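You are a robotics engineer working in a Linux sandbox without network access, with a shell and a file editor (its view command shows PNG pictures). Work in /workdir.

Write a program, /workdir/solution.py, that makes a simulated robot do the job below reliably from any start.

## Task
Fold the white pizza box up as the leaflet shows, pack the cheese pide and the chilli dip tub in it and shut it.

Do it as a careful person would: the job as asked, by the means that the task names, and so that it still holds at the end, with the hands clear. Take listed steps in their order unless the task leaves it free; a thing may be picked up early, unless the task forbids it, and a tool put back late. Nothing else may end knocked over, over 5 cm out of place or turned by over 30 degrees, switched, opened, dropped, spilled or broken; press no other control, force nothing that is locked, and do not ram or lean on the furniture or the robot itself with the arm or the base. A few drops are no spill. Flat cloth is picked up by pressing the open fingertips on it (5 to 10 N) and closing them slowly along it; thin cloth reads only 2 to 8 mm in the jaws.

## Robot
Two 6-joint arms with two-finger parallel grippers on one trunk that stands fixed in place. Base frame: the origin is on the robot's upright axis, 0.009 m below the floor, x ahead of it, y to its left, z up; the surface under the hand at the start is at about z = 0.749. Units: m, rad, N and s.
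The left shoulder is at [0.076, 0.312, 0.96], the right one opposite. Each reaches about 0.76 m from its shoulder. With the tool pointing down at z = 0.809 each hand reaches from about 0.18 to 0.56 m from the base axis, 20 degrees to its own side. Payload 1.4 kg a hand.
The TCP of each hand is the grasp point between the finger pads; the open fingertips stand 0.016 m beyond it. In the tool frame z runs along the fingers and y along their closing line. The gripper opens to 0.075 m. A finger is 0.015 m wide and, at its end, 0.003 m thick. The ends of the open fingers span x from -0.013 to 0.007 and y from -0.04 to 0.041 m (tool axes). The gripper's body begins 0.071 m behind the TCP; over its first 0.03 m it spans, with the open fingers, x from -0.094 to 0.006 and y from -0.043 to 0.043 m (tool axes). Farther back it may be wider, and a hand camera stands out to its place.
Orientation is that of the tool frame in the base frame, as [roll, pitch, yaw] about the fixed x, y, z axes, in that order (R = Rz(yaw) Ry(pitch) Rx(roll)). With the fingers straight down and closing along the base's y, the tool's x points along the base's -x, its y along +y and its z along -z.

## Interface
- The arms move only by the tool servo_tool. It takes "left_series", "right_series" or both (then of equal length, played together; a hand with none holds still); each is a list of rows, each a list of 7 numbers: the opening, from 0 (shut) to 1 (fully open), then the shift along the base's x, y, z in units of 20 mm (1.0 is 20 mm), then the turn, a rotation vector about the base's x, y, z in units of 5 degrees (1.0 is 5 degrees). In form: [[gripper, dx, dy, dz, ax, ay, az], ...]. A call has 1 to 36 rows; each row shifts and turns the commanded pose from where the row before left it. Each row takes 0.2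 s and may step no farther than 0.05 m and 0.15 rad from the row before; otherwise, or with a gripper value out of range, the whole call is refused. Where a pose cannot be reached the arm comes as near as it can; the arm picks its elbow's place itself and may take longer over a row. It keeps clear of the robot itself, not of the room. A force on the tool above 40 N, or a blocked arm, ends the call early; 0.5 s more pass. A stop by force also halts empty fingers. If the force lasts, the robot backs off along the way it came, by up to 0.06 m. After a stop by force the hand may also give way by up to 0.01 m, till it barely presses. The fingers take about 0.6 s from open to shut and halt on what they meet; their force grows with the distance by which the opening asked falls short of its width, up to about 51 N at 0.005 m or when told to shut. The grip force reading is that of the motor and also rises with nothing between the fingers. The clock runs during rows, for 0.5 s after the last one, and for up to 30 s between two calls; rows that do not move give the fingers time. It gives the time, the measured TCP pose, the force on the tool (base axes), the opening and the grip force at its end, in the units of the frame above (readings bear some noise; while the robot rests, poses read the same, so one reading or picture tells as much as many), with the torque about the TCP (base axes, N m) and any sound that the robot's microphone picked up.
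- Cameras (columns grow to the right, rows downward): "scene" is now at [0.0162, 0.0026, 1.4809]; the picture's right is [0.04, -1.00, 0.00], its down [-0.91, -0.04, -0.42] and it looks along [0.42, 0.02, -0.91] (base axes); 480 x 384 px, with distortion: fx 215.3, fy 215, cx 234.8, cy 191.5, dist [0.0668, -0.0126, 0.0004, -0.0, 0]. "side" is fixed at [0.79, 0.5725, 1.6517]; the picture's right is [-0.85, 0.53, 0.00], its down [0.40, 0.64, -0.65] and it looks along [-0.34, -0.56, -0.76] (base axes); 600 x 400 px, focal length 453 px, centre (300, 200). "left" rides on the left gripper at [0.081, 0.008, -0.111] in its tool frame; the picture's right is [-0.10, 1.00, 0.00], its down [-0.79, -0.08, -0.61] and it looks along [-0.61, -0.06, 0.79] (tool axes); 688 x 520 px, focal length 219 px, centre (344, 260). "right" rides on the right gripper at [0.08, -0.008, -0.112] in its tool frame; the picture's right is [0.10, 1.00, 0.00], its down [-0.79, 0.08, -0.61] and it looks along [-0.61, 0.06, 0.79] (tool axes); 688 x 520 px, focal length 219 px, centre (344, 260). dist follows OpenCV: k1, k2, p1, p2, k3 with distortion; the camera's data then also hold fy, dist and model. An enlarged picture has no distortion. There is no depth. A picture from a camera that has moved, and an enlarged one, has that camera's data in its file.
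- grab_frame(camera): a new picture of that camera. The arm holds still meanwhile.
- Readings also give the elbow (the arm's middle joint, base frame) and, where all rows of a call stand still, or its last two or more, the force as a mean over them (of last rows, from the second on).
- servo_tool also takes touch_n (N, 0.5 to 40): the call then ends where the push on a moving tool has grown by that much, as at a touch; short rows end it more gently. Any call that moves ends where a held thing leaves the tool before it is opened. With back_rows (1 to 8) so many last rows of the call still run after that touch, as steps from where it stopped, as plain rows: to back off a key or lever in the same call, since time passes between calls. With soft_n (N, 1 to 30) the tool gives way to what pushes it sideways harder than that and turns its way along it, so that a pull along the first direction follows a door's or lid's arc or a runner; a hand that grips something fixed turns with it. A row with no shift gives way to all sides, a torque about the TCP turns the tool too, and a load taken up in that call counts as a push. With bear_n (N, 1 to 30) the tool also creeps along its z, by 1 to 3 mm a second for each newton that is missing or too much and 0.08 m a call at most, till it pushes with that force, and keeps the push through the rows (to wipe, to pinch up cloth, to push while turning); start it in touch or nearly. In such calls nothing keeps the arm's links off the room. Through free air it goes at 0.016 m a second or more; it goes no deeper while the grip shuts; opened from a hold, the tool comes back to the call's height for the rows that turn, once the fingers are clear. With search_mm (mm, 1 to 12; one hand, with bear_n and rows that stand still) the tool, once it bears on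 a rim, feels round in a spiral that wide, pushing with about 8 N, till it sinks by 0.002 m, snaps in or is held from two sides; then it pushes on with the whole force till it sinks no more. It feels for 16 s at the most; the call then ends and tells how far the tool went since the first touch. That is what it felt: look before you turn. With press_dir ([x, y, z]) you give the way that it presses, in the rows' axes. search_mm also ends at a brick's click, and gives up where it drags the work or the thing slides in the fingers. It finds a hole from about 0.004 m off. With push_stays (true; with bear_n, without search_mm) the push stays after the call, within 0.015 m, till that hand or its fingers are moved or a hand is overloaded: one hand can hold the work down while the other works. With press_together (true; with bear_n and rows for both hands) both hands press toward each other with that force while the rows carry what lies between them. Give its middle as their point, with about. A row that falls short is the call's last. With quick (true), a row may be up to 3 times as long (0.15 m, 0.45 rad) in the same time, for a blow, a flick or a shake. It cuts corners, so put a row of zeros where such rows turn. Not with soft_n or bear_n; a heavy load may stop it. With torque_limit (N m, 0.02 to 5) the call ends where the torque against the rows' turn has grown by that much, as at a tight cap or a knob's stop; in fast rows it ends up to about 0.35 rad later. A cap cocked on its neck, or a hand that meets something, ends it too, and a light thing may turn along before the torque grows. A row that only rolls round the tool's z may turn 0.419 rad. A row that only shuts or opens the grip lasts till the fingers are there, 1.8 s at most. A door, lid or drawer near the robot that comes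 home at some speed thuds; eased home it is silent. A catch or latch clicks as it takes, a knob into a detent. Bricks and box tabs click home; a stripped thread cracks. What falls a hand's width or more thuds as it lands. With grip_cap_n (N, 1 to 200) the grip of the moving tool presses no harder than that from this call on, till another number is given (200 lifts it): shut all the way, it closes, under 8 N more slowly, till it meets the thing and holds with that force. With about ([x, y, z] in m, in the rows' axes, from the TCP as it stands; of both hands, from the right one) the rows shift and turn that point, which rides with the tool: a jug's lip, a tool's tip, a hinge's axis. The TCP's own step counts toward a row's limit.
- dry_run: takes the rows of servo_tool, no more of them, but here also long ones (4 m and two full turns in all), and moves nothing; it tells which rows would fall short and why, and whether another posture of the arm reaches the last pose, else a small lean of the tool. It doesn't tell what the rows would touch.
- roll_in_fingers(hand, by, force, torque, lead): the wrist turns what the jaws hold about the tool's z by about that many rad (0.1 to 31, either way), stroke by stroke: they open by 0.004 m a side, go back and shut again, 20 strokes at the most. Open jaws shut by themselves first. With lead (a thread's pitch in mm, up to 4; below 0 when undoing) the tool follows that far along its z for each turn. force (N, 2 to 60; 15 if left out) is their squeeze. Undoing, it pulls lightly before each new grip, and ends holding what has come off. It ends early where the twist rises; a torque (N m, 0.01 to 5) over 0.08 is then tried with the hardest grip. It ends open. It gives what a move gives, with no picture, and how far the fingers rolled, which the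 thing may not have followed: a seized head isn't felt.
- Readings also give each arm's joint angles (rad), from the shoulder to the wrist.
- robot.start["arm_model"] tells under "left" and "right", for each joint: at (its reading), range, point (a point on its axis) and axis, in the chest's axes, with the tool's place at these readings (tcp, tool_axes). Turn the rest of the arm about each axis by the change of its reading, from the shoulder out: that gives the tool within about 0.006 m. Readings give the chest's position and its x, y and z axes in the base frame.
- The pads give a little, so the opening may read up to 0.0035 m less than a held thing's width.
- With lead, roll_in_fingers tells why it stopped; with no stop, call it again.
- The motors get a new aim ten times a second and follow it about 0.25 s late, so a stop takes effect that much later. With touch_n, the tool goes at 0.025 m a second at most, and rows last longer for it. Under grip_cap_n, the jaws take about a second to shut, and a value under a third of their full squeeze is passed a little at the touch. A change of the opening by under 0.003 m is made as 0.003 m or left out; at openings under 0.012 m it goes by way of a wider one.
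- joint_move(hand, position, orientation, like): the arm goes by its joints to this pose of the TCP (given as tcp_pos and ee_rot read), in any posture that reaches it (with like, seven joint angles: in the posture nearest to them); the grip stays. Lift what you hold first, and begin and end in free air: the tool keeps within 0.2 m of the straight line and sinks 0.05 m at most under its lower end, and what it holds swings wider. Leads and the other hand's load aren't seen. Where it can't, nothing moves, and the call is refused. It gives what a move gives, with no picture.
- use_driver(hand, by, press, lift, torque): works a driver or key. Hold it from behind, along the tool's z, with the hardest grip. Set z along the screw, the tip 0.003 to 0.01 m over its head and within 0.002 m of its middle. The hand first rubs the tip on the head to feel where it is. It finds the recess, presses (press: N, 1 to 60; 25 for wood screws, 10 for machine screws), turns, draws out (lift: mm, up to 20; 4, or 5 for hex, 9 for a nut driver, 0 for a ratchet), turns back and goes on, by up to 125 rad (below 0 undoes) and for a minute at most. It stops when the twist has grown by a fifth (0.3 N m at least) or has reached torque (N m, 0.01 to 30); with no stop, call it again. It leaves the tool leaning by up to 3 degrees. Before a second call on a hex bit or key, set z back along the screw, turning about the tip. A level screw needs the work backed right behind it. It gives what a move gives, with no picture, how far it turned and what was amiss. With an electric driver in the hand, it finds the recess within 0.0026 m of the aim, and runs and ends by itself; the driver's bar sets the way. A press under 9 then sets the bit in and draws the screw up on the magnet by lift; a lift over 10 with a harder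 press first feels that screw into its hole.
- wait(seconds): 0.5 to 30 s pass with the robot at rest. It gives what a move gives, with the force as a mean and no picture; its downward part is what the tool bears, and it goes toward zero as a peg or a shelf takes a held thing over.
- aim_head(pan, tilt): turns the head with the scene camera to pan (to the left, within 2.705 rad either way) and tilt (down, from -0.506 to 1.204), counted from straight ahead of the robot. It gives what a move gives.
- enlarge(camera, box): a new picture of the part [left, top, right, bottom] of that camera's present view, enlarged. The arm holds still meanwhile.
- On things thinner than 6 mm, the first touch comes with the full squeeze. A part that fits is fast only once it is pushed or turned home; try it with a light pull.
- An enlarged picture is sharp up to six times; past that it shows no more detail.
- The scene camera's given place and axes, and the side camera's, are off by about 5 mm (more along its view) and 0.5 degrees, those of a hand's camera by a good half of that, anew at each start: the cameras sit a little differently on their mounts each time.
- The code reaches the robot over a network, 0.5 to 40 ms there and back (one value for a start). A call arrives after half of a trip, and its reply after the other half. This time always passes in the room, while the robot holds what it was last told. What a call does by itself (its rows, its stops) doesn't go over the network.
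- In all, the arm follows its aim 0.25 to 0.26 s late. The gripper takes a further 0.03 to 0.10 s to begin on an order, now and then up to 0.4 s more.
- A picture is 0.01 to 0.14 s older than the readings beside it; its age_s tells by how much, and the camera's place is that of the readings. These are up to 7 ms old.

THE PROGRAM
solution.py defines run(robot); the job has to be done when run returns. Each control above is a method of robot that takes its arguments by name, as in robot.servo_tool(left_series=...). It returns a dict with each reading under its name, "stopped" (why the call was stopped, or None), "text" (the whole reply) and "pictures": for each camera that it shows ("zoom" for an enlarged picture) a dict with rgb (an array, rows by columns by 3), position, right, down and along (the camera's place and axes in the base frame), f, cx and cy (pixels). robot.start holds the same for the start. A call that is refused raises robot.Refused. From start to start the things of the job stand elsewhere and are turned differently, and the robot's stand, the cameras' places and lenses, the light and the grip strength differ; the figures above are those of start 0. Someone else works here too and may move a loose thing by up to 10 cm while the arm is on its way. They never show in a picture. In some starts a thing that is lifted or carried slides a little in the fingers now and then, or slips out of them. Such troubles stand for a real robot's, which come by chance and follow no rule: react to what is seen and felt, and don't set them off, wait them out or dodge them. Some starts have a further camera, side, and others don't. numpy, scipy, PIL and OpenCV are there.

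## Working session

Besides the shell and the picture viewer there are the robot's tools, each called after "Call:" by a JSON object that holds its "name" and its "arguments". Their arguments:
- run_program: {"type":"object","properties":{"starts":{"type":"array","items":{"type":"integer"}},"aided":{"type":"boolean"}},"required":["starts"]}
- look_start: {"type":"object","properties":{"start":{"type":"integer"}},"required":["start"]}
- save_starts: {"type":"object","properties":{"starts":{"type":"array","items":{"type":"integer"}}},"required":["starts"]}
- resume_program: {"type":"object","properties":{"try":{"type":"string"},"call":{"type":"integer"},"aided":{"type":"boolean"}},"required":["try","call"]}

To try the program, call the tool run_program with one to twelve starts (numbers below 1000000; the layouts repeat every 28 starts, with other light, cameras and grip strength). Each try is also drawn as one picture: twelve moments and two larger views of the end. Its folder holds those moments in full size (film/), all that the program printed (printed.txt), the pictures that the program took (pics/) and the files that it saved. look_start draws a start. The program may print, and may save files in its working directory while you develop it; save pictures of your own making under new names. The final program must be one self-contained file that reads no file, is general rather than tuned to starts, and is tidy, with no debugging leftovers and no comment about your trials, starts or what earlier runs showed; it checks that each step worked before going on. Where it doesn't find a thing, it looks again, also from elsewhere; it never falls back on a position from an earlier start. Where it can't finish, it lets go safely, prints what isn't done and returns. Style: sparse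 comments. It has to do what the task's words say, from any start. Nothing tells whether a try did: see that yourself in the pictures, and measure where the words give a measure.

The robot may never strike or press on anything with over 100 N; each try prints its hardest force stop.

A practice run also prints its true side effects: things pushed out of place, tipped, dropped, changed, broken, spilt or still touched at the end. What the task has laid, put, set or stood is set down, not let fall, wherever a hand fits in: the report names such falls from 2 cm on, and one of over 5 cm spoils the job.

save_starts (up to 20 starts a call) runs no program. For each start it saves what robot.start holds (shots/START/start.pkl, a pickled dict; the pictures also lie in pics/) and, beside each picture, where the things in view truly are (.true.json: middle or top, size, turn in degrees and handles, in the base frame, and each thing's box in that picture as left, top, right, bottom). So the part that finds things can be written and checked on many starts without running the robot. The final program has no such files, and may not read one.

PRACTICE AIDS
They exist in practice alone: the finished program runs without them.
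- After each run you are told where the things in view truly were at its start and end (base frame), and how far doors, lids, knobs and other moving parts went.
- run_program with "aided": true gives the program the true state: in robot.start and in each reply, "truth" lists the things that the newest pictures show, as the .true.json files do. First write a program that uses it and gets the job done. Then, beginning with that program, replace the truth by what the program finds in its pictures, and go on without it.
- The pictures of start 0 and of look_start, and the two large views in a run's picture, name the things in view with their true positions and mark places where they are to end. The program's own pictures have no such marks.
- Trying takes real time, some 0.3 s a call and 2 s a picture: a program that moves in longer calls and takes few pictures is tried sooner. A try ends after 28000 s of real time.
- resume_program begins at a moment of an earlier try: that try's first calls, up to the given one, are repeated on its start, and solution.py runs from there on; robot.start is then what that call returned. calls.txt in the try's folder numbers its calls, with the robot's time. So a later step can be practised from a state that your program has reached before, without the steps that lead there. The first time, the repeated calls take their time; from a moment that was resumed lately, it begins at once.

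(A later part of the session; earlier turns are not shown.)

Call:
{"name": "run_program", "arguments": {"starts": [5,6,7,8,10,11,12,15,17,18,23,24], "aided": true}}

```text
start 5: the program ran to its end; ended at 962 s after 425 calls; force stops 0; side effects: none; picture: runs/071_start5/film.png
truly, at the start (base frame, m): white pizza box middle [0.412, 0.014, 0.735], turned -125.0 degrees; cheese pide middle [0.46, 0.404, 0.75], turned -3.0 degrees; white pizza box inside top [0.414, 0.013, 0.736], turned -125.0 degrees; chilli dip tub middle [0.312, -0.245, 0.749], turned -56.0 degrees; white pizza box left front ear middle [0.416, 0.188, 0.735], turned to -0.0 degrees (shut 90.0, open 0.0); white pizza box inner wall middle [0.294, 0.098, 0.735], turned to -0.0 degrees (shut 90.0, open 0.0); white pizza box wall top middle [0.314, 0.084, 0.735], turned to -0.0 degrees (shut 90.0, open 0.0); white pizza box front wall middle [0.335, 0.069, 0.735], turned to -0.0 degrees (shut 90.0, open 0.0); white pizza box right front ear middle [0.25, -0.048, 0.735], turned to -0.0 degrees (shut 90.0, open 0.0); white pizza box left side middle [0.495, 0.132, 0.735], turned to 0.0 degrees (shut 90.0, open 0.0); white pizza box right side middle [0.329, -0.104, 0.735], turned to 0.0 degrees (shut 90.0, open 0.0); white pizza box right back ear middle [0.406, -0.157, 0.735], turned to 0.0 degrees (shut 90.0, open 0.0); white pizza box left back ear middle [0.572, 0.078, 0.735], turned to 0.0 degrees (shut 90.0, open 0.0); pide board middle [0.46, 0.404, 0.736], turned -91.0 degrees; white pizza box back wall middle [0.489, -0.04, 0.735], turned to -0.0 degrees (shut 90.0, open 0.0); white pizza box right lid wing middle [0.487, -0.202, 0.735], turned to 0.0 degrees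 (shut 90.0, open 0.0)
truly, at the end (base frame, m): white pizza box middle [0.375, 0.002, 0.735], turned -93.0 degrees; cheese pide middle [0.366, 0.012, 0.747], turned -102.0 degrees; white pizza box inside top [0.377, 0.001, 0.736], turned -93.0 degrees; chilli dip tub middle [0.398, -0.074, 0.752], turned -39.0 degrees; pide board middle [0.46, 0.404, 0.736], turned -91.0 degrees
truly, parts that move: white pizza box left front ear turns from 90 (shut) to 0 (open) degrees: -0 at the start, -12.3 to 152.5 on the way, 89.6 at the end; white pizza box inner wall turns from 90 (shut) to 0 (open) degrees: -0 at the start, -0 to 109.3 on the way, 93.1 at the end; white pizza box wall top turns from 90 (shut) to 0 (open) degrees: -0 at the start, -0 to 96.5 on the way, 86 at the end; white pizza box front wall turns from 90 (shut) to 0 (open) degrees: -0 at the start, -0 to 91.5 on the way, 89.4 at the end; white pizza box right front ear turns from 90 (shut) to 0 (open) degrees: -0 at the start, -28.2 to 153.4 on the way, 89.6 at the end; white pizza box left side turns from 90 (shut) to 0 (open) degrees: 0 at the start, 0 to 140.3 on the way, 90 at the end; white pizza box right side turns from 90 (shut) to 0 (open) degrees: 0 at the start, 0 to 146.7 on the way, 89.6 at the end; white pizza box right back ear turns from 90 (shut) to 0 (open) degrees: 0 at the start, -28.1 to 154.3 on the way, 89.4 at the end

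start 6: the program ran to its end; ended at 948 s after 413 calls; force stops 0; side effects: none; picture: runs/071_start6/film.png
truly, at the start (base frame, m): white pizza box middle [0.371, -0.026, 0.731], turned -71.0 degrees; cheese pide middle [0.371, 0.346, 0.747], turned -53.0 degrees; white pizza box inside top [0.373, -0.025, 0.733], turned -71.0 degrees; chilli dip tub middle [0.447, -0.265, 0.746], turned -109.0 degrees; white pizza box left back ear middle [0.413, 0.141, 0.731], turned to 0.0 degrees (shut 90.0, open 0.0); white pizza box left side middle [0.324, 0.111, 0.731], turned to 0.0 degrees (shut 90.0, open 0.0); white pizza box left lid wing middle [0.503, 0.162, 0.731], turned to 0.0 degrees (shut 90.0, open 0.0); white pizza box left front ear middle [0.233, 0.079, 0.731], turned to -0.0 degrees (shut 90.0, open 0.0); pide board middle [0.371, 0.346, 0.733], turned -141.0 degrees; white pizza box back wall middle [0.46, 0.005, 0.731], turned to -0.0 degrees (shut 90.0, open 0.0); white pizza box lid middle [0.544, 0.034, 0.731], turned to 0.0 degrees (shut 90.0, open 0.0); white pizza box front wall middle [0.282, -0.056, 0.731], turned to -0.0 degrees (shut 90.0, open 0.0); white pizza box wall top middle [0.257, -0.065, 0.731], turned to -0.0 degrees (shut 90.0, open 0.0); white pizza box inner wall middle [0.234, -0.073, 0.731], turned to 0.0 degrees (shut 90.0, open 0.0); white pizza box lid flap middle [0.624, 0.062, 0.731], turned to 0.0 degrees (shut 90.0, open 0.0); white pizza box right back ear middle [0.506, -0.131, 0.731], turned to 0.0 degrees (shut 90.0, open 0.0)
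truly, at the end (base frame, m): white pizza box middle [0.377, -0.006, 0.731], turned -92.0 degrees; cheese pide middle [0.376, 0.002, 0.744], turned -98.0 degrees; white pizza box inside top [0.379, -0.006, 0.733], turned -92.0 degrees; chilli dip tub middle [0.408, -0.08, 0.749], turned -111.0 degrees; pide board middle [0.371, 0.346, 0.733], turned -141.0 degrees
truly, parts that move: white pizza box left back ear turns from 90 (shut) to 0 (open) degrees: 0 at the start, -16.1 to 148 on the way, 86.8 at the end; white pizza box left side turns from 90 (shut) to 0 (open) degrees: 0 at the start, 0 to 141.8 on the way, 89.7 at the end; white pizza box left lid wing turns from 90 (shut) to 0 (open) degrees: 0 at the start, 0 to 148.1 on the way, 88 at the end; white pizza box left front ear turns from 90 (shut) to 0 (open) degrees: -0 at the start, -16.2 to 152.5 on the way, 89.6 at the end; white pizza box back wall turns from 90 (shut) to 0 (open) degrees: -0 at the start, -0.9 to 90.1 on the way, 88 at the end; white pizza box lid turns from 90 (shut) to 0 (open) degrees: 0 at the start, -1.2 to 94.9 on the way, 94.9 at the end; white pizza box front wall turns from 90 (shut) to 0 (open) degrees: -0 at the start, -0 to 91.4 on the way, 89.3 at the end; white pizza box wall top turns from 90 (shut) to 0 (open) degrees: -0 at the start, -0 to 96.9 on the way, 86.8 at the end

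start 7: the program ran to its end; ended at 1163 s after 488 calls; force stops 0; side effects: none; picture: runs/071_start7/film.png
truly, at the start (base frame, m): white pizza box middle [0.397, 0.043, 0.742], turned -94.0 degrees; cheese pide middle [0.496, 0.372, 0.757], turned 45.0 degrees; white pizza box inside top [0.399, 0.043, 0.743], turned -94.0 degrees; chilli dip tub middle [0.351, -0.216, 0.756], turned 119.0 degrees; white pizza box right front ear middle [0.291, -0.095, 0.742], turned to -0.0 degrees (shut 90.0, open 0.0); white pizza box left front ear middle [0.31, 0.193, 0.742], turned to -0.0 degrees (shut 90.0, open 0.0); white pizza box left side middle [0.406, 0.186, 0.742], turned to 0.0 degrees (shut 90.0, open 0.0); white pizza box right side middle [0.388, -0.101, 0.742], turned to 0.0 degrees (shut 90.0, open 0.0); white pizza box front wall middle [0.303, 0.049, 0.742], turned to -0.0 degrees (shut 90.0, open 0.0); white pizza box wall top middle [0.277, 0.051, 0.742], turned to -0.0 degrees (shut 90.0, open 0.0); white pizza box left back ear middle [0.5, 0.18, 0.742], turned to 0.0 degrees (shut 90.0, open 0.0); white pizza box inner wall middle [0.252, 0.052, 0.742], turned to -0.0 degrees (shut 90.0, open 0.0); white pizza box right back ear middle [0.481, -0.107, 0.742], turned to 0.0 degrees (shut 90.0, open 0.0); white pizza box back wall middle [0.491, 0.036, 0.742], turned to -0.0 degrees (shut 90.0, open 0.0); white pizza box left lid wing middle [0.592, 0.164, 0.742], turned to 0.0 degrees (shut 90.0, open 0.0); pide board middle [0.496, 0.372, 0.743], turned -43.0 degrees
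truly, at the end (base frame, m): white pizza box middle [0.33, -0.023, 0.742], turned -127.0 degrees; cheese pide middle [0.333, -0.01, 0.754], turned -133.0 degrees; white pizza box inside top [0.332, -0.024, 0.743], turned -127.0 degrees; chilli dip tub middle [0.314, -0.099, 0.759], turned 75.0 degrees; white pizza box right lid wing middle [0.347, -0.185, 0.846], turned to 80.9 degrees (shut 90.0, open 0.0); pide board middle [0.495, 0.372, 0.743], turned -43.0 degrees; white pizza box right back ear middle [0.327, -0.141, 0.764], turned to 90.9 degrees (shut 90.0, open 0.0); white pizza box right side middle [0.258, -0.121, 0.764], turned to 89.4 degrees (shut 90.0, open 0.0)
truly, parts that move: white pizza box right front ear turns from 90 (shut) to 0 (open) degrees: -0 at the start, -28.3 to 152.6 on the way, 89.6 at the end; white pizza box left front ear turns from 90 (shut) to 0 (open) degrees: -0 at the start, -18 to 152.6 on the way, 89.6 at the end; white pizza box left side turns from 90 (shut) to 0 (open) degrees: 0 at the start, 0 to 142.4 on the way, 90.8 at the end; white pizza box right side turns from 90 (shut) to 0 (open) degrees: 0 at the start, 0 to 146.7 on the way, 89.4 at the end; white pizza box front wall turns from 90 (shut) to 0 (open) degrees: -0 at the start, -0 to 91.5 on the way, 89.4 at the end; white pizza box wall top turns from 90 (shut) to 0 (open) degrees: -0 at the start, -0 to 96 on the way, 84.8 at the end; white pizza box left back ear turns from 90 (shut) to 0 (open) degrees: 0 at the start, -17.9 to 153.7 on the way, 90.8 at the end; white pizza box inner wall turns from 90 (shut) to 0 (open) degrees: -0 at the start, -0 to 109.5 on the way, 94.3 at the end
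Trouble (shut the box): the right hand is held up
Trouble (shut the box): the box is not where it was seen
Trouble (shut the box): no way for the hand within reach
Trouble (shut the box): the right hand is held up

start 8: the program ran to its end; ended at 980 s after 434 calls; force stops 0; side effects: none; picture: runs/071_start8/film.png
truly, at the start (base frame, m): white pizza box middle [0.443, -0.097, 0.732], turned -117.0 degrees; cheese pide middle [0.519, 0.28, 0.747], turned -8.0 degrees; white pizza box inside top [0.444, -0.098, 0.733], turned -117.0 degrees; chilli dip tub middle [0.492, -0.304, 0.746], turned 118.0 degrees; white pizza box right side middle [0.377, -0.225, 0.732], turned to 0.0 degrees (shut 90.0, open 0.0); white pizza box right front ear middle [0.291, -0.181, 0.732], turned to -0.0 degrees (shut 90.0, open 0.0); white pizza box right back ear middle [0.461, -0.268, 0.732], turned to -0.0 degrees (shut 90.0, open 0.0); white pizza box front wall middle [0.359, -0.054, 0.732], turned to -0.0 degrees (shut 90.0, open 0.0); white pizza box wall top middle [0.336, -0.042, 0.732], turned to -0.0 degrees (shut 90.0, open 0.0); white pizza box right lid wing middle [0.548, -0.301, 0.732], turned to 0.0 degrees (shut 90.0, open 0.0); white pizza box back wall middle [0.527, -0.139, 0.732], turned to -0.0 degrees (shut 90.0, open 0.0); white pizza box inner wall middle [0.313, -0.031, 0.732], turned to 0.0 degrees (shut 90.0, open 0.0); white pizza box lid middle [0.606, -0.18, 0.732], turned to -0.0 degrees (shut 90.0, open 0.0); white pizza box left side middle [0.508, 0.032, 0.732], turned to 0.0 degrees (shut 90.0, open 0.0); pide board middle [0.519, 0.28, 0.733], turned -96.0 degrees; white pizza box left front ear middle [0.422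, 0.075, 0.732], turned to 0.0 degrees (shut 90.0, open 0.0)
truly, at the end (base frame, m): white pizza box middle [0.374, -0.003, 0.732], turned -93.0 degrees; cheese pide middle [0.371, 0.003, 0.744], turned -99.0 degrees; white pizza box inside top [0.375, -0.003, 0.733], turned -93.0 degrees; chilli dip tub middle [0.405, -0.071, 0.749], turned 117.0 degrees
truly, parts that move: white pizza box right side turns from 90 (shut) to 0 (open) degrees: 0 at the start, 0 to 146.5 on the way, 90.1 at the end; white pizza box right front ear turns from 90 (shut) to 0 (open) degrees: -0 at the start, -27.9 to 152.5 on the way, 89.6 at the end; white pizza box right back ear turns from 90 (shut) to 0 (open) degrees: -0 at the start, -27.9 to 154.9 on the way, 89.4 at the end; white pizza box front wall turns from 90 (shut) to 0 (open) degrees: -0 at the start, -0 to 91.2 on the way, 89.4 at the end; white pizza box wall top turns from 90 (shut) to 0 (open) degrees: -0 at the start, -0 to 97.2 on the way, 86.7 at the end; white pizza box right lid wing turns from 90 (shut) to 0 (open) degrees: 0 at the start, 0 to 149.3 on the way, 88.7 at the end; white pizza box back wall turns from 90 (shut) to 0 (open) degrees: -0 at the start, -0.9 to 90.6 on the way, 87.9 at the end; white pizza box inner wall turns from 90 (shut) to 0 (open) degrees: 0 at the start, 0 to 109 on the way, 92.3 at the end

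start 10: the program ran to its end; ended at 966 s after 427 calls; force stops 0; side effects: none; picture: runs/071_start10/film.png
truly, at the start (base frame, m): white pizza box middle [0.37, 0.034, 0.735], turned -97.0 degrees; cheese pide middle [0.373, 0.498, 0.751], turned 143.0 degrees; white pizza box inside top [0.371, 0.034, 0.737], turned -97.0 degrees; chilli dip tub middle [0.409, -0.217, 0.75], turned -159.0 degrees; white pizza box right front ear middle [0.256, -0.097, 0.735], turned to -0.0 degrees (shut 90.0, open 0.0); white pizza box front wall middle [0.276, 0.045, 0.735], turned to -0.0 degrees (shut 90.0, open 0.0); white pizza box wall top middle [0.25, 0.049, 0.735], turned to -0.0 degrees (shut 90.0, open 0.0); white pizza box right side middle [0.352, -0.109, 0.735], turned to 0.0 degrees (shut 90.0, open 0.0); white pizza box inner wall middle [0.225, 0.052, 0.735], turned to 0.0 degrees (shut 90.0, open 0.0); white pizza box right back ear middle [0.445, -0.12, 0.735], turned to 0.0 degrees (shut 90.0, open 0.0); white pizza box back wall middle [0.463, 0.023, 0.735], turned to -0.0 degrees (shut 90.0, open 0.0); pide board middle [0.373, 0.498, 0.737], turned 55.0 degrees; white pizza box left front ear middle [0.291, 0.189, 0.735], turned to -0.0 degrees (shut 90.0, open 0.0); white pizza box left side middle [0.387, 0.177, 0.735], turned to 0.0 degrees (shut 90.0, open 0.0); white pizza box right lid wing middle [0.538, -0.122, 0.735], turned to 0.0 degrees (shut 90.0, open 0.0); white pizza box lid middle [0.552, 0.012, 0.735], turned to 0.0 degrees (shut 90.0, open 0.0)
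truly, at the end (base frame, m): white pizza box middle [0.378, 0.001, 0.735], turned -91.0 degrees; cheese pide middle [0.373, 0.005, 0.748], turned 82.0 degrees; white pizza box inside top [0.38, 0.001, 0.737], turned -91.0 degrees; chilli dip tub middle [0.408, -0.071, 0.753], turned -161.0 degrees; pide board middle [0.373, 0.498, 0.737], turned 55.0 degrees
truly, parts that move: white pizza box right front ear turns from 90 (shut) to 0 (open) degrees: -0 at the start, -27.9 to 152.4 on the way, 89.6 at the end; white pizza box front wall turns from 90 (shut) to 0 (open) degrees: -0 at the start, -0 to 91.5 on the way, 89.4 at the end; white pizza box wall top turns from 90 (shut) to 0 (open) degrees: -0 at the start, -0 to 94.9 on the way, 85.7 at the end; white pizza box right side turns from 90 (shut) to 0 (open) degrees: 0 at the start, 0 to 146.5 on the way, 89.6 at the end; white pizza box inner wall turns from 90 (shut) to 0 (open) degrees: 0 at the start, 0 to 109.4 on the way, 93.3 at the end; white pizza box right back ear turns from 90 (shut) to 0 (open) degrees: 0 at the start, -27.9 to 152.6 on the way, 89.4 at the end; white pizza box back wall turns from 90 (shut) to 0 (open) degrees: -0 at the start, -0.8 to 90.5 on the way, 89.3 at the end; white pizza box left front ear turns from 90 (shut) to 0 (open) degrees: -0 at the start, -17.7 to 153.2 on the way, 89.6 at the end

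start 11: the program ran to its end; ended at 1048 s after 491 calls; force stops 0; side effects: none; picture: runs/071_start11/film.png
truly, at the start (base frame, m): white pizza box middle [0.381, -0.014, 0.748], turned -75.0 degrees; cheese pide middle [0.431, 0.243, 0.764], turned 15.0 degrees; white pizza box inside top [0.382, -0.013, 0.75], turned -75.0 degrees; chilli dip tub middle [0.248, -0.238, 0.763], turned -171.0 degrees; white pizza box right front ear middle [0.323, -0.178, 0.748], turned to -0.0 degrees (shut 90.0, open 0.0); white pizza box front wall middle [0.289, -0.037, 0.748], turned to -0.0 degrees (shut 90.0, open 0.0); white pizza box wall top middle [0.264, -0.044, 0.748], turned to -0.0 degrees (shut 90.0, open 0.0); white pizza box right side middle [0.417, -0.153, 0.748], turned to 0.0 degrees (shut 90.0, open 0.0); white pizza box inner wall middle [0.24, -0.05, 0.748], turned to -0.0 degrees (shut 90.0, open 0.0); white pizza box right back ear middle [0.507, -0.13, 0.748], turned to 0.0 degrees (shut 90.0, open 0.0); white pizza box back wall middle [0.472, 0.01, 0.748], turned to -0.0 degrees (shut 90.0, open 0.0); white pizza box left front ear middle [0.251, 0.101, 0.748], turned to -0.0 degrees (shut 90.0, open 0.0); white pizza box left side middle [0.344, 0.126, 0.748], turned to 0.0 degrees (shut 90.0, open 0.0); white pizza box right lid wing middle [0.594, -0.097, 0.748], turned to 0.0 degrees (shut 90.0, open 0.0); pide board middle [0.431, 0.243, 0.75], turned -73.0 degrees; white pizza box lid middle [0.558, 0.032, 0.748], turned to -0.0 degrees (shut 90.0, open 0.0)
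truly, at the end (base frame, m): white pizza box middle [0.381, 0.001, 0.748], turned -91.0 degrees; cheese pide middle [0.379, 0.008, 0.761], turned -98.0 degrees; white pizza box inside top [0.383, 0.001, 0.75], turned -91.0 degrees; chilli dip tub middle [0.278, -0.365, 0.763], turned 99.0 degrees; pide board middle [0.431, 0.243, 0.75], turned -73.0 degrees
truly, parts that move: white pizza box right front ear turns from 90 (shut) to 0 (open) degrees: -0 at the start, -27.9 to 153.1 on the way, 89.6 at the end; white pizza box front wall turns from 90 (shut) to 0 (open) degrees: -0 at the start, -0 to 91.4 on the way, 89.4 at the end; white pizza box wall top turns from 90 (shut) to 0 (open) degrees: -0 at the start, -0 to 96.9 on the way, 86.4 at the end; white pizza box right side turns from 90 (shut) to 0 (open) degrees: 0 at the start, 0 to 146.6 on the way, 89.9 at the end; white pizza box inner wall turns from 90 (shut) to 0 (open) degrees: -0 at the start, -0 to 109.5 on the way, 92.7 at the end; white pizza box right back ear turns from 90 (shut) to 0 (open) degrees: 0 at the start, -27.9 to 151.9 on the way, 89.9 at the end; white pizza box back wall turns from 90 (shut) to 0 (open) degrees: -0 at the start, -0.9 to 90.6 on the way, 35.1 at the end; white pizza box left front ear turns from 90 (shut) to 0 (open) degrees: -0 at the start, -20.3 to 153.3 on the way, 89.6 at the end
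Trouble (pack the pide): the pide does not lie inside the box
Trouble (pack the pide): the pide does not lie inside the box
Trouble (pack the pide): the pide does not lie inside the box
Trouble (pack the pide): the pide does not lie inside the box
Trouble (pack the pide): the pide does not lie inside the box

start 12: the program ran to its end; ended at 157 s after 100 calls; force stops 0; side effects: none; picture: runs/071_start12/film.png
truly, at the start (base frame, m): white pizza box middle [0.321, 0.065, 0.735], turned -123.0 degrees; cheese pide middle [0.357, 0.358, 0.75], turned 1.0 degrees; white pizza box inside top [0.323, 0.064, 0.736], turned -123.0 degrees; chilli dip tub middle [0.396, -0.276, 0.749], turned 99.0 degrees; white pizza box right side middle [0.242, -0.056, 0.735], turned to 0.0 degrees (shut 90.0, open 0.0); white pizza box left side middle [0.401, 0.185, 0.735], turned to 0.0 degrees (shut 90.0, open 0.0); white pizza box left front ear middle [0.32, 0.238, 0.735], turned to -0.0 degrees (shut 90.0, open 0.0); white pizza box right back ear middle [0.32, -0.107, 0.735], turned to 0.0 degrees (shut 90.0, open 0.0); white pizza box right front ear middle [0.161, -0.002, 0.735], turned to -0.0 degrees (shut 90.0, open 0.0); white pizza box front wall middle [0.243, 0.117, 0.735], turned to -0.0 degrees (shut 90.0, open 0.0); white pizza box left back ear middle [0.479, 0.133, 0.735], turned to 0.0 degrees (shut 90.0, open 0.0); white pizza box wall top middle [0.221, 0.131, 0.735], turned to -0.0 degrees (shut 90.0, open 0.0); white pizza box back wall middle [0.4, 0.013, 0.735], turned to -0.0 degrees (shut 90.0, open 0.0); white pizza box inner wall middle [0.2, 0.145, 0.735], turned to -0.0 degrees (shut 90.0, open 0.0); white pizza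 box right lid wing middle [0.403, -0.15, 0.735], turned to 0.0 degrees (shut 90.0, open 0.0); pide board middle [0.357, 0.358, 0.736], turned -87.0 degrees
truly, at the end (base frame, m): white pizza box middle [0.357, 0.019, 0.735], turned -103.0 degrees; cheese pide middle [0.357, 0.358, 0.75], turned 1.0 degrees; white pizza box inside top [0.359, 0.018, 0.736], turned -103.0 degrees; chilli dip tub middle [0.396, -0.276, 0.749], turned 99.0 degrees; pide board middle [0.357, 0.358, 0.736], turned -87.0 degrees; white pizza box left front ear middle [0.295, 0.18, 0.735], turned to 0.1 degrees (shut 90.0, open 0.0)
truly, parts that move: white pizza box right side turns from 90 (shut) to 0 (open) degrees: 0 at the start, 0 to 0 on the way, -0 at the end; white pizza box left side turns from 90 (shut) to 0 (open) degrees: 0 at the start, 0 to 0 on the way, -0 at the end; white pizza box left front ear turns from 90 (shut) to 0 (open) degrees: -0 at the start, -0 to 0.1 on the way, 0.1 at the end; white pizza box right back ear turns from 90 (shut) to 0 (open) degrees: 0 at the start, 0 to 0.1 on the way, 0.1 at the end; white pizza box right front ear turns from 90 (shut) to 0 (open) degrees: -0 at the start, -0 to -0 on the way, 0 at the end; white pizza box front wall turns from 90 (shut) to 0 (open) degrees: -0 at the start, -0 to -0 on the way, 0 at the end; white pizza box left back ear turns from 90 (shut) to 0 (open) degrees: 0 at the start, 0 to 0.1 on the way, 0.1 at the end; white pizza box wall top turns from 90 (shut) to 0 (open) degrees: -0 at the start, -0 to -0 on the way, -0 at the end
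Trouble (fold the right side): no way for the hand within reach
Trouble (fold the right side): no way for the hand within reach
Trouble (fold the right side): no way for the hand within reach
Trouble (fold the right side): no way for the hand within reach

start 15: the program ran to its end; ended at 982 s after 435 calls; force stops 0; side effects: none; picture: runs/071_start15/film.png
truly, at the start (base frame, m): white pizza box middle [0.379, -0.096, 0.735], turned -96.0 degrees; cheese pide middle [0.403, 0.286, 0.751], turned -130.0 degrees; white pizza box inside top [0.381, -0.096, 0.737], turned -96.0 degrees; chilli dip tub middle [0.488, -0.338, 0.75], turned 66.0 degrees; white pizza box left front ear middle [0.297, 0.057, 0.735], turned to -0.0 degrees (shut 90.0, open 0.0); white pizza box left side middle [0.394, 0.048, 0.735], turned to 0.0 degrees (shut 90.0, open 0.0); white pizza box left back ear middle [0.487, 0.038, 0.735], turned to 0.0 degrees (shut 90.0, open 0.0); white pizza box front wall middle [0.286, -0.087, 0.735], turned to -0.0 degrees (shut 90.0, open 0.0); white pizza box wall top middle [0.26, -0.084, 0.735], turned to -0.0 degrees (shut 90.0, open 0.0); pide board middle [0.403, 0.286, 0.737], turned 142.0 degrees; white pizza box inner wall middle [0.235, -0.081, 0.735], turned to -0.0 degrees (shut 90.0, open 0.0); white pizza box back wall middle [0.473, -0.105, 0.735], turned to -0.0 degrees (shut 90.0, open 0.0); white pizza box left lid wing middle [0.578, 0.019, 0.735], turned to 0.0 degrees (shut 90.0, open 0.0); white pizza box lid middle [0.562, -0.114, 0.735], turned to -0.0 degrees (shut 90.0, open 0.0); white pizza box right front ear middle [0.269, -0.23, 0.735], turned to -0.0 degrees (shut 90.0, open 0.0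); white pizza box right side middle [0.365, -0.239, 0.735], turned to 0.0 degrees (shut 90.0, open 0.0)
truly, at the end (base frame, m): white pizza box middle [0.378, -0.005, 0.735], turned -92.0 degrees; cheese pide middle [0.374, 0.004, 0.748], turned 82.0 degrees; white pizza box inside top [0.379, -0.005, 0.737], turned -92.0 degrees; chilli dip tub middle [0.407, -0.075, 0.753], turned 63.0 degrees; pide board middle [0.403, 0.286, 0.737], turned 142.0 degrees
truly, parts that move: white pizza box left front ear turns from 90 (shut) to 0 (open) degrees: -0 at the start, -18.9 to 153.1 on the way, 89.6 at the end; white pizza box left side turns from 90 (shut) to 0 (open) degrees: 0 at the start, 0 to 142.8 on the way, 89.6 at the end; white pizza box left back ear turns from 90 (shut) to 0 (open) degrees: 0 at the start, -18.9 to 151.2 on the way, 89.6 at the end; white pizza box front wall turns from 90 (shut) to 0 (open) degrees: -0 at the start, -0 to 91.5 on the way, 89.3 at the end; white pizza box wall top turns from 90 (shut) to 0 (open) degrees: -0 at the start, -0 to 94.7 on the way, 87.9 at the end; white pizza box inner wall turns from 90 (shut) to 0 (open) degrees: -0 at the start, -0 to 109.6 on the way, 91.2 at the end; white pizza box back wall turns from 90 (shut) to 0 (open) degrees: -0 at the start, -0.8 to 90.5 on the way, 88.3 at the end; white pizza box left lid wing turns from 90 (shut) to 0 (open) degrees: 0 at the start, 0 to 149.7 on the way, 88.9 at the end

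start 17: the program ran to its end; ended at 921 s after 407 calls; force stops 0; side effects: none; picture: runs/071_start17/film.png
truly, at the start (base frame, m): white pizza box middle [0.427, -0.083, 0.738], turned -63.0 degrees; cheese pide middle [0.558, 0.336, 0.754], turned -56.0 degrees; white pizza box inside top [0.429, -0.082, 0.74], turned -63.0 degrees; chilli dip tub middle [0.545, -0.308, 0.753], turned 168.0 degrees; white pizza box right front ear middle [0.407, -0.255, 0.738], turned to -0.0 degrees (shut 90.0, open 0.0); pide board middle [0.558, 0.336, 0.74], turned -144.0 degrees; white pizza box inner wall middle [0.298, -0.149, 0.738], turned to 0.0 degrees (shut 90.0, open 0.0); white pizza box wall top middle [0.32, -0.138, 0.738], turned to -0.0 degrees (shut 90.0, open 0.0)
truly, at the end (base frame, m): white pizza box middle [0.386, 0.001, 0.738], turned -92.0 degrees; cheese pide middle [0.376, 0.012, 0.751], turned -101.0 degrees; white pizza box inside top [0.388, 0.001, 0.74], turned -92.0 degrees; chilli dip tub middle [0.412, -0.069, 0.756], turned -113.0 degrees
truly, parts that move: white pizza box right front ear turns from 90 (shut) to 0 (open) degrees: -0 at the start, -27.9 to 152.5 on the way, 89.6 at the end; white pizza box inner wall turns from 90 (shut) to 0 (open) degrees: 0 at the start, 0 to 110.6 on the way, 88.7 at the end; white pizza box wall top turns from 90 (shut) to 0 (open) degrees: -0 at the start, -0 to 96.8 on the way, 90.4 at the end; white pizza box left side turns from 90 (shut) to 0 (open) degrees: 0 at the start, 0 to 142.5 on the way, 90.8 at the end; white pizza box left back ear turns from 90 (shut) to 0 (open) degrees: 0 at the start, -18.1 to 147.8 on the way, 86.8 at the end; white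 pizza box back wall turns from 90 (shut) to 0 (open) degrees: -0 at the start, -0.9 to 90.6 on the way, 87.8 at the end; white pizza box left front ear turns from 90 (shut) to 0 (open) degrees: -0 at the start, -18.2 to 153.1 on the way, 89.6 at the end; white pizza box left lid wing turns from 90 (shut) to 0 (open) degrees: 0 at the start, 0 to 148.8 on the way, 88.6 at the end

start 18: the program ran to its end; ended at 953 s after 426 calls; force stops 0; side effects: none; picture: runs/071_start18/film.png
truly, at the start (base frame, m): white pizza box middle [0.412, 0.117, 0.732], turned -95.0 degrees; cheese pide middle [0.512, 0.446, 0.747], turned 29.0 degrees; white pizza box inside top [0.413, 0.117, 0.733], turned -95.0 degrees; chilli dip tub middle [0.343, -0.12, 0.746], turned 70.0 degrees; white pizza box left front ear middle [0.327, 0.268, 0.732], turned to -0.0 degrees (shut 90.0, open 0.0); pide board middle [0.512, 0.446, 0.733], turned -59.0 degrees; white pizza box left side middle [0.423, 0.261, 0.732], turned to 0.0 degrees (shut 90.0, open 0.0); white pizza box right side middle [0.4, -0.027, 0.732], turned to 0.0 degrees (shut 90.0, open 0.0)
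truly, at the end (base frame, m): white pizza box middle [0.372, 0.002, 0.732], turned -93.0 degrees; cheese pide middle [0.366, 0.008, 0.744], turned -98.0 degrees; white pizza box inside top [0.373, 0.002, 0.733], turned -93.0 degrees; chilli dip tub middle [0.4, -0.069, 0.749], turned -23.0 degrees; pide board middle [0.512, 0.446, 0.733], turned -59.0 degrees
truly, parts that move: white pizza box left front ear turns from 90 (shut) to 0 (open) degrees: -0 at the start, -27.5 to 152.6 on the way, 89.6 at the end; white pizza box left side turns from 90 (shut) to 0 (open) degrees: 0 at the start, 0 to 145.9 on the way, 90.3 at the end; white pizza box right side turns from 90 (shut) to 0 (open) degrees: 0 at the start, 0 to 145.9 on the way, 89.9 at the end; white pizza box front wall turns from 90 (shut) to 0 (open) degrees: -0 at the start, -0 to 91.3 on the way, 89.3 at the end; white pizza box wall top turns from 90 (shut) to 0 (open) degrees: -0 at the start, -0 to 96.8 on the way, 90.4 at the end; white pizza box back wall turns from 90 (shut) to 0 (open) degrees: -0 at the start, -0.9 to 90.5 on the way, 89 at the end; white pizza box inner wall turns from 90 (shut) to 0 (open) degrees: -0 at the start, -0 to 109.2 on the way, 88.7 at the end; white pizza box left back ear turns from 90 (shut) to 0 (open) degrees: 0 at the start, -27.5 to 152.6 on the way, 90 at the end

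start 23: the program ran to its end; ended at 946 s after 421 calls; force stops 0; side effects: none; picture: runs/071_start23/film.png
truly, at the start (base frame, m): white pizza box middle [0.399, 0.067, 0.746], turned -77.0 degrees; cheese pide middle [0.49, 0.376, 0.762], turned -150.0 degrees; white pizza box inside top [0.401, 0.068, 0.748], turned -77.0 degrees; chilli dip tub middle [0.292, -0.165, 0.761], turned 27.0 degrees; white pizza box right front ear middle [0.339, -0.095, 0.746], turned to -0.0 degrees (shut 90.0, open 0.0); white pizza box inner wall middle [0.258, 0.034, 0.746], turned to -0.0 degrees (shut 90.0, open 0.0); white pizza box wall top middle [0.283, 0.039, 0.746], turned to -0.0 degrees (shut 90.0, open 0.0); white pizza box front wall middle [0.308, 0.045, 0.746], turned to -0.0 degrees (shut 90.0, open 0.0); white pizza box right side middle [0.433, -0.073, 0.746], turned to 0.0 degrees (shut 90.0, open 0.0); white pizza box right back ear middle [0.524, -0.051, 0.746], turned to 0.0 degrees (shut 90.0, open 0.0); white pizza box left front ear middle [0.272, 0.185, 0.746], turned to -0.0 degrees (shut 90.0, open 0.0); white pizza box back wall middle [0.491, 0.089, 0.746], turned to -0.0 degrees (shut 90.0, open 0.0); pide board middle [0.49, 0.376, 0.748], turned 122.0 degrees; white pizza box left side middle [0.366, 0.208, 0.746], turned to 0.0 degrees (shut 90.0, open 0.0); white pizza box right lid wing middle [0.612, -0.019, 0.746], turned to 0.0 degrees (shut 90.0, open 0.0); white pizza box left back ear middle [0.457, 0.229, 0.746], turned to 0.0 degrees (shut 90.0, open 0.0)
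truly, at the end (base frame, m): white pizza box middle [0.37, 0.0, 0.746], turned -91.0 degrees; cheese pide middle [0.365, 0.005, 0.759], turned 82.0 degrees; white pizza box inside top [0.372, 0.0, 0.748], turned -91.0 degrees; chilli dip tub middle [0.4, -0.071, 0.764], turned -124.0 degrees; pide board middle [0.49, 0.376, 0.748], turned 122.0 degrees; white pizza box right side middle [0.367, -0.121, 0.769], turned to 89.8 degrees (shut 90.0, open 0.0); white pizza box right lid wing middle [0.372, -0.117, 0.774], turned to 88.2 degrees (shut 90.0, open 0.0)
truly, parts that move: white pizza box right front ear turns from 90 (shut) to 0 (open) degrees: -0 at the start, -25.7 to 152.4 on the way, 89.6 at the end; white pizza box inner wall turns from 90 (shut) to 0 (open) degrees: -0 at the start, -0 to 110.1 on the way, 95.2 at the end; white pizza box wall top turns from 90 (shut) to 0 (open) degrees: -0 at the start, -0 to 95 on the way, 83.8 at the end; white pizza box front wall turns from 90 (shut) to 0 (open) degrees: -0 at the start, -0 to 91.5 on the way, 89.4 at the end; white pizza box right side turns from 90 (shut) to 0 (open) degrees: 0 at the start, 0 to 145.3 on the way, 89.8 at the end; white pizza box right back ear turns from 90 (shut) to 0 (open) degrees: 0 at the start, -25.7 to 152.9 on the way, 89.4 at the end; white pizza box left front ear turns from 90 (shut) to 0 (open) degrees: -0 at the start, -18 to 152.8 on the way, 89.6 at the end; white pizza box back wall turns from 90 (shut) to 0 (open) degrees: -0 at the start, -0.9 to 90.5 on the way, 89.9 at the end

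start 24: the program ran to its end; ended at 1084 s after 468 calls; force stops 0; side effects: none; picture: runs/071_start24/film.png
truly, at the start (base frame, m): white pizza box middle [0.441, 0.001, 0.747], turned -113.0 degrees; cheese pide middle [0.455, 0.398, 0.762], turned 172.0 degrees; white pizza box inside top [0.442, 0.001, 0.748], turned -113.0 degrees; chilli dip tub middle [0.36, -0.221, 0.761], turned -122.0 degrees; white pizza box right front ear middle [0.295, -0.093, 0.747], turned to -0.0 degrees (shut 90.0, open 0.0); white pizza box left front ear middle [0.408, 0.172, 0.747], turned to -0.0 degrees (shut 90.0, open 0.0); white pizza box right side middle [0.384, -0.131, 0.747], turned to 0.0 degrees (shut 90.0, open 0.0); white pizza box inner wall middle [0.307, 0.058, 0.747], turned to -0.0 degrees (shut 90.0, open 0.0); white pizza box wall top middle [0.33, 0.048, 0.747], turned to -0.0 degrees (shut 90.0, open 0.0); white pizza box front wall middle [0.354, 0.038, 0.747], turned to -0.0 degrees (shut 90.0, open 0.0); white pizza box left side middle [0.497, 0.134, 0.747], turned to 0.0 degrees (shut 90.0, open 0.0); white pizza box right back ear middle [0.471, -0.168, 0.747], turned to 0.0 degrees (shut 90.0, open 0.0); white pizza box left back ear middle [0.583, 0.097, 0.747], turned to 0.0 degrees (shut 90.0, open 0.0); white pizza box back wall middle [0.528, -0.036, 0.747], turned to -0.0 degrees (shut 90.0, open 0.0); pide board middle [0.455, 0.398, 0.748], turned 84.0 degrees; white pizza box right lid wing middle [0.56, -0.195, 0.747], turned to 0.0 degrees (shut 90.0, open 0.0)
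truly, at the end (base frame, m): white pizza box middle [0.38, 0.012, 0.747], turned -91.0 degrees; cheese pide middle [0.378, 0.018, 0.759], turned 82.0 degrees; white pizza box inside top [0.382, 0.012, 0.748], turned -91.0 degrees; chilli dip tub middle [0.413, -0.058, 0.764], turned -124.0 degrees; pide board middle [0.455, 0.398, 0.748], turned 84.0 degrees
truly, parts that move: white pizza box right front ear turns from 90 (shut) to 0 (open) degrees: -0 at the start, -34 to 153 on the way, 89.6 at the end; white pizza box left front ear turns from 90 (shut) to 0 (open) degrees: -0 at the start, -27.2 to 151.9 on the way, 89.6 at the end; white pizza box right side turns from 90 (shut) to 0 (open) degrees: 0 at the start, 0 to 148 on the way, 90.2 at the end; white pizza box inner wall turns from 90 (shut) to 0 (open) degrees: -0 at the start, -0 to 108.8 on the way, 91.2 at the end; white pizza box wall top turns from 90 (shut) to 0 (open) degrees: -0 at the start, -0 to 98.2 on the way, 87.9 at the end; white pizza box front wall turns from 90 (shut) to 0 (open) degrees: -0 at the start, -0 to 91.4 on the way, 89.3 at the end; white pizza box left side turns from 90 (shut) to 0 (open) degrees: 0 at the start, 0 to 145.8 on the way, 89.7 at the end; white pizza box right back ear turns from 90 (shut) to 0 (open) degrees: 0 at the start, -34 to 155.1 on the way, 89.4 at the end
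```

```bash
cd /workdir; tools/sum 071 | cut -c1-220; echo; tools/seg 071_7 'pack the tub t' | cut -c1-250 | head -40
```

```text
start5 | 425 shut the box t 962 real 1206 | again:RB again:LB 
      LS90 RS90 RF90 RB90 LF90 LB92 front89 rim88 inner92 back89 lid94 LW89 RW88 flap87
start6 | 413 shut the box t 948 real 1191 | again:RF again:RB 
      LS90 RS88 RF90 RB89 LF90 LB87 front88 back88 rim87 inner93 lid95 RW88 flap85 LW88
start7 | 451 pack the tub t 1058 real 1356 | again:RB again:LB again:Rwing again:Lwing again:flap 
    ERR after CP 451 pack the tub: Failed('the right hand is held up') [('shut', 1682), ('play', 818)]
    again:shut the box 
    ERR after CP 451 pack the tub: Failed('the box is not where it was seen') [('fold_flap', 1638), ('turn_in', 1624), ('approach', 1316)]
    again:shut the box 
    ERR after CP 451 pack the tub: Failed('no way for the hand within reach') [('shut', 1675), ('best', 749)]
    again:shut the box 
    ERR after CP 451 pack the tub: Failed('the right hand is held up') [('shut', 1682), ('play', 818)]
    again:shut the box 
    ERR after CP 451 pack the tub: Failed('it did not work in 4 tries') [('work', 1775), ('achieve', 1723)]
    
      LS90 RS90 RF90 RB91 LF90 LB91 front90 rim85 inner94 back91 lid42 LW83 RW82 flap120
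start8 | 434 shut the box t 980 real 1244 | again:RB again:LB 
      LS90 RS90 RF90 RB89 LF90 LB91 front89 rim88 inner91 back86 lid95 RW89 flap85 LW89
start10 | 427 shut the box t 966 real 1209 | again:RB again:LB 
      LS90 RS89 RF90 RB91 LF90 LB90 front89 rim88 inner93 back89 lid94 RW86 flap87 LW89
start11 | 378 move the box within reach t 863 real 1076 | again:RB again:LB 
    ERR after CP 378 move the box within reach: Failed('the pide does not lie inside the box') [('pack', 1306)]
    again:pack the pide 
    ERR after CP 378 move the box within reach: Failed('the pide does not lie inside the box') [('pack', 1306)]
    again:pack the pide 
    ERR after CP 378 move the box within reach: Failed('the pide does not lie inside the box') [('pack', 1306)]
    again:pack the pide 
    ERR after CP 378 move the box within reach: Failed('the pide does not lie inside the box') [('pack', 1306)]
    again:pack the pide 
    ERR after CP 378 move the box within reach: Failed('the pide does not lie inside the box') [('pack', 1306)]
    again:pack the pide 
    ERR after CP 378 move the box within reach: Failed('it did not work in 5 tries') [('work', 1774), ('achieve', 1723)]
    
      LS90 RS90 RF90 RB90 LF90 LB93 front90 rim86 inner92 back35 lid13 RW86 flap76 LW85
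start12 | 88 lay the box ready t 139 real 144 | 
    ERR after CP 88 lay the box ready: Failed('no way for the hand within reach') [('fold_side', 1360), ('best', 749)]
    again:Rside 
    ERR after CP 88 lay the box ready: Failed('no way for the hand within reach') [('fold_side', 1360), ('best', 749)]
    again:Rside 
    ERR after CP 88 lay the box ready: Failed('no way for the hand within reach') [('fold_side', 1360), ('best', 749)]
    again:Rside 
    ERR after CP 88 lay the box ready: Failed('no way for the hand within reach') [('fold_side', 1360), ('best', 749)]
    again:Rside 
    ERR after CP 88 lay the box ready: Failed('it did not work in 4 tries') [('work', 1759), ('fold', 1726), ('achieve', 1723)]
    
      
start15 | 435 shut the box t 982 real 1257 | again:RF again:RB again:LB 
      LS90 RS90 RF90 RB88 LF90 LB90 front89 rim88 inner90 back88 lid94 RW89 flap85 LW89
start17 | 407 shut the box t 920 real 1144 | again:RB 
      LS90 RS90 RF90 RB90 LF90 LB87 front90 rim90 inner90 back86 lid95 RW89 flap85 LW89
start18 | 426 shut the box t 953 real 1208 | again:RB again:LB 
      LS90 RS90 RF90 RB89 LF90 LB89 front90 rim90 inner89 back89 lid94 RW89 flap86 LW89
start23 | 421 shut the box t 946 real 1184 | again:RB again:LB 
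      LS90 RS90 RF90 RB91 LF90 LB93 front90 rim84 inner95 back90 lid93 RW88 flap87 LW88
start24 | 468 shut the box t 1084 real 1372 | again:RB again:LB again:Lwing again:Lwing 
      LS89 RS90 RF90 RB89 LF90 LB90 front90 rim89 inner90 back89 lid94 LW87 RW88 flap86

== CP 451 pack the tub t 1058 real 1356
 plan right 21 #1
 plan left 13 #1
 sight left 200 196 2.1
 r.fold (38 9 126) e(-7 27 16) F(-1 -3 -6) lid=42 RB=91 box+[2 2 0 2 0]
 l.tuck (56 -77 38) e(6 -9 -1) F(0 0 0) g10 r.tuck (39 3 116) e(-6 27 15) F(-1 -3 -5) back=90 flap=120 box+[-13 -6 0 -7 0]
ERROR Failed('the right hand is held up') [('shut', 1682), ('play', 818)]
 look 462 0/243 [371. 8.] -101 [10. 1.] front=90/89 rim=90/85 inner=90/94 back=35/80 lid=53/32 flap=26/75 RS=89/89 RF=92/90 RB=92/91 RW=81/81 LS=89/91
AGAIN shut the box
 plan left 32 #0
 plan right 8 #0
 sight right 79 218 24.8
 sight left 36 184 26.3
ERROR Failed('the box is not where it was seen') [('fold_flap', 1638), ('turn_in', 1624), ('approach', 1316)]
 look 473 0/371 [356. 3.] -109 [-5. -4.] front=90/89 rim=90/85 inner=90/94 back=47/45 lid=20/20 flap=73/75 RS=89/89 RF=92/90 RB=92/91 RW=81/81 LS=89/9
AGAIN shut the box
 why 0 right
 why 1 right
 why 2 right
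 why 3 right
 why 4 right
 why 5 right
 why 6 right
 why 7 right
 why 8 right
 why 9 right
ERROR Failed('no way for the hand within reach') [('shut', 1675), ('best', 749)]
 look 477 0/371 [356. 4.] -109 [-5. -3.] front=90/89 rim=90/85 inner=90/94 back=46/45 lid=21/20 flap=73/75 RS=89/89 RF=92/90 RB=92/91 RW=81/81 LS=89/9
AGAIN shut the box
 plan right -3 #7
 plan left 14 #1
 sight left 196 197 2.8
 l.down (51 -67 39) e(1 0 2) F(0 1 -1) g34 r.down (84 161 84) e(-1 0 1) F(0 0 1) back=46 lid=20 flap=75 box+[ -8 9 0 -15 0]
 l.grip (52 -68 38) e(2 -1 1) F(0 1 -2) g13 box+[3 0 0 0 0]
 r.fold (32 12 123) e(-13 30 13) F(-1 -4 -5) back=91 lid=42 LW=83
 l.tuck (55 -81 40) e(5 -13 1) F(-1 1 -2) g10 r.tuck (34 2 113) e(-11 26 12) F(-2 -4 -5) flap=120 box+[-17 0 0 -6 0]
ERROR Failed('the right hand is held up') [('shut', 1682), ('play', 818)]
 look 488 0/377 [331. -31.] -124 [ 1. -8.] front=90/89 rim=90/85 inner=90/94 back=35/84 lid=41/33 flap=65/75 RS=89/89 RF=92/90 RB=92/91 RW=81/81 LS=89
AGAIN shut the box
ERROR Failed('it did not work in 4 tries') [('work', 1775), ('achieve', 1723)]
```

```bash
cd /workdir && tools/seg 071_12 'with the hands' | cut -c1-140 | head -36; echo; grep -E 'found pide' runs/071_start11/log.txt | head -8;  grep -E ' look' runs/071_start11/log.txt | tail -12 | cut -c1-60
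```

```text
== CP 66 find the box with the hands t 105 real 105
 found tub [ 374. -283.] 0 [-22. -7.] 99.0 0
 goal [0.34 0.01] -102.0 miss [ 37. -47.] 22.0
 plan right 14 #0
 plan left 14 #0
 sight right 338 337 0.5
 l.press (198 348 4) e(-3 2 1) F(0 0 -8) r.press (85 262 3) e(-2 2 0) F(0 0 -7) 
 l.drag (154 333 4) e(-5 7 1) F(-1 2 -7) r.drag (134 350 3) e(-5 -4 0) F(1 3 -7) box+[ 34 -41 0 16 0]
 look 76 473/502 [336. 16.] -108 [-19. -8.]
 found tub [ 374. -283.] 0 [-22. -7.] 99.0 0
 goal [0.34 0.01] -102.0 miss [ 4. -6.] 6.0
 plan right 14 #0
 plan left 14 #0
 sight right 393 393 0.8
 l.press (165 340 3) e(-2 4 0) F(0 0 -7) r.press (132 339 3) e(-1 3 0) F(0 0 -7) 
 l.drag (159 325 4) e(0 0 1) F(0 3 -8) r.drag (140 353 3) e(0 -1 0) F(0 3 -7) box+[ 2 -5 0 4 0]
 look 86 477/502 [338. 11.] -103 [-19. -8.]
 found tub [ 374. -283.] 0 [-22. -7.] 99.0 0
 goal [0.34 0.01] -102.0 miss [ 2. -1.] 1.0
== CP 88 lay the box ready t 139 real 144
 why 0 right plate -34 under h139
 why 5 right reach -0.02 fold [-0.34 0.7 3. -1.52 2.01 -1. ] plate -34 leave h139
 why 10 right plate -34 under h139
 why 15 right plate -20 under h139
 why 20 right plate -34 fold h139
 why 25 right plate -20 under h139
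ERROR Failed('no way for the hand within reach') [('fold_side', 1360), ('best', 749)]
 look 91 476/502 [338. 11.] -103 [-19. -8.]
AGAIN fold the right side
 why 0 right plate -34 under h139
 why 5 right reach -0.02 fold [-0.34 0.7 3. -1.52 2.01 -0.99] plate -34 leave h139
 why 10 right plate -34 under h139
 why 15 right plate -20 under h139
 why 20 right plate -34 fold h139
 why 25 right plate -20 under h139
ERROR Failed('no way for the hand within reach') [('fold_side', 1360), ('best', 749)]

   found pide [419. 238.] 15 [-12.  -5.] 15.0 0
   found pide [419. 238.] 15 [-12.  -5.] 15.0 0
   found pide [395. 204.] 11 [ 18. 196.] -97.0 0
   found pide [395. 204.] 11 [ 18. 196.] -97.0 0
   found pide [367.  15.] 84 [-10.   8.] -97.0 0
   found pide [370.   7.] 83 [-7.  0.] -97.0 0
   found pide [396. 204.] 11 [ 19. 196.] -97.0 0
   found pide [402. 208.] 11 [ 24. 200.] -97.0 0
   look 399 225/291 [375.  -1.] -90 [-6. -2.] front=90/89? r
   look 416 236/291 [376.  -1.] -90 [-5. -2.] front=90/89? r
   look 421 225/291 [374.  -1.] -90 [-7. -2.] front=90/89? r
   look 422 221/291 [376.  -1.] -90 [-5. -2.] front=90/89? r
   look 439 231/291 [376.  -1.] -90 [-5. -2.] front=90/89? r
   look 445 226/291 [374.  -1.] -90 [-7. -2.] front=90/89? r
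   look 446 223/291 [374.  -1.] -90 [-7. -2.] front=90/89? r
   look 463 238/291 [375.  -1.] -90 [-6. -2.] front=90/89? r
   look 468 226/291 [376.  -1.] -90 [-5. -2.] front=90/89? r
   look 469 230/291 [376.  -1.] -90 [-5. -2.] front=90/89? r
   look 486 233/291 [376.  -1.] -90 [-5. -2.] front=90/89? r
   look 491 239/291 [376.  -1.] -90 [-5. -2.] front=90/89? r
```

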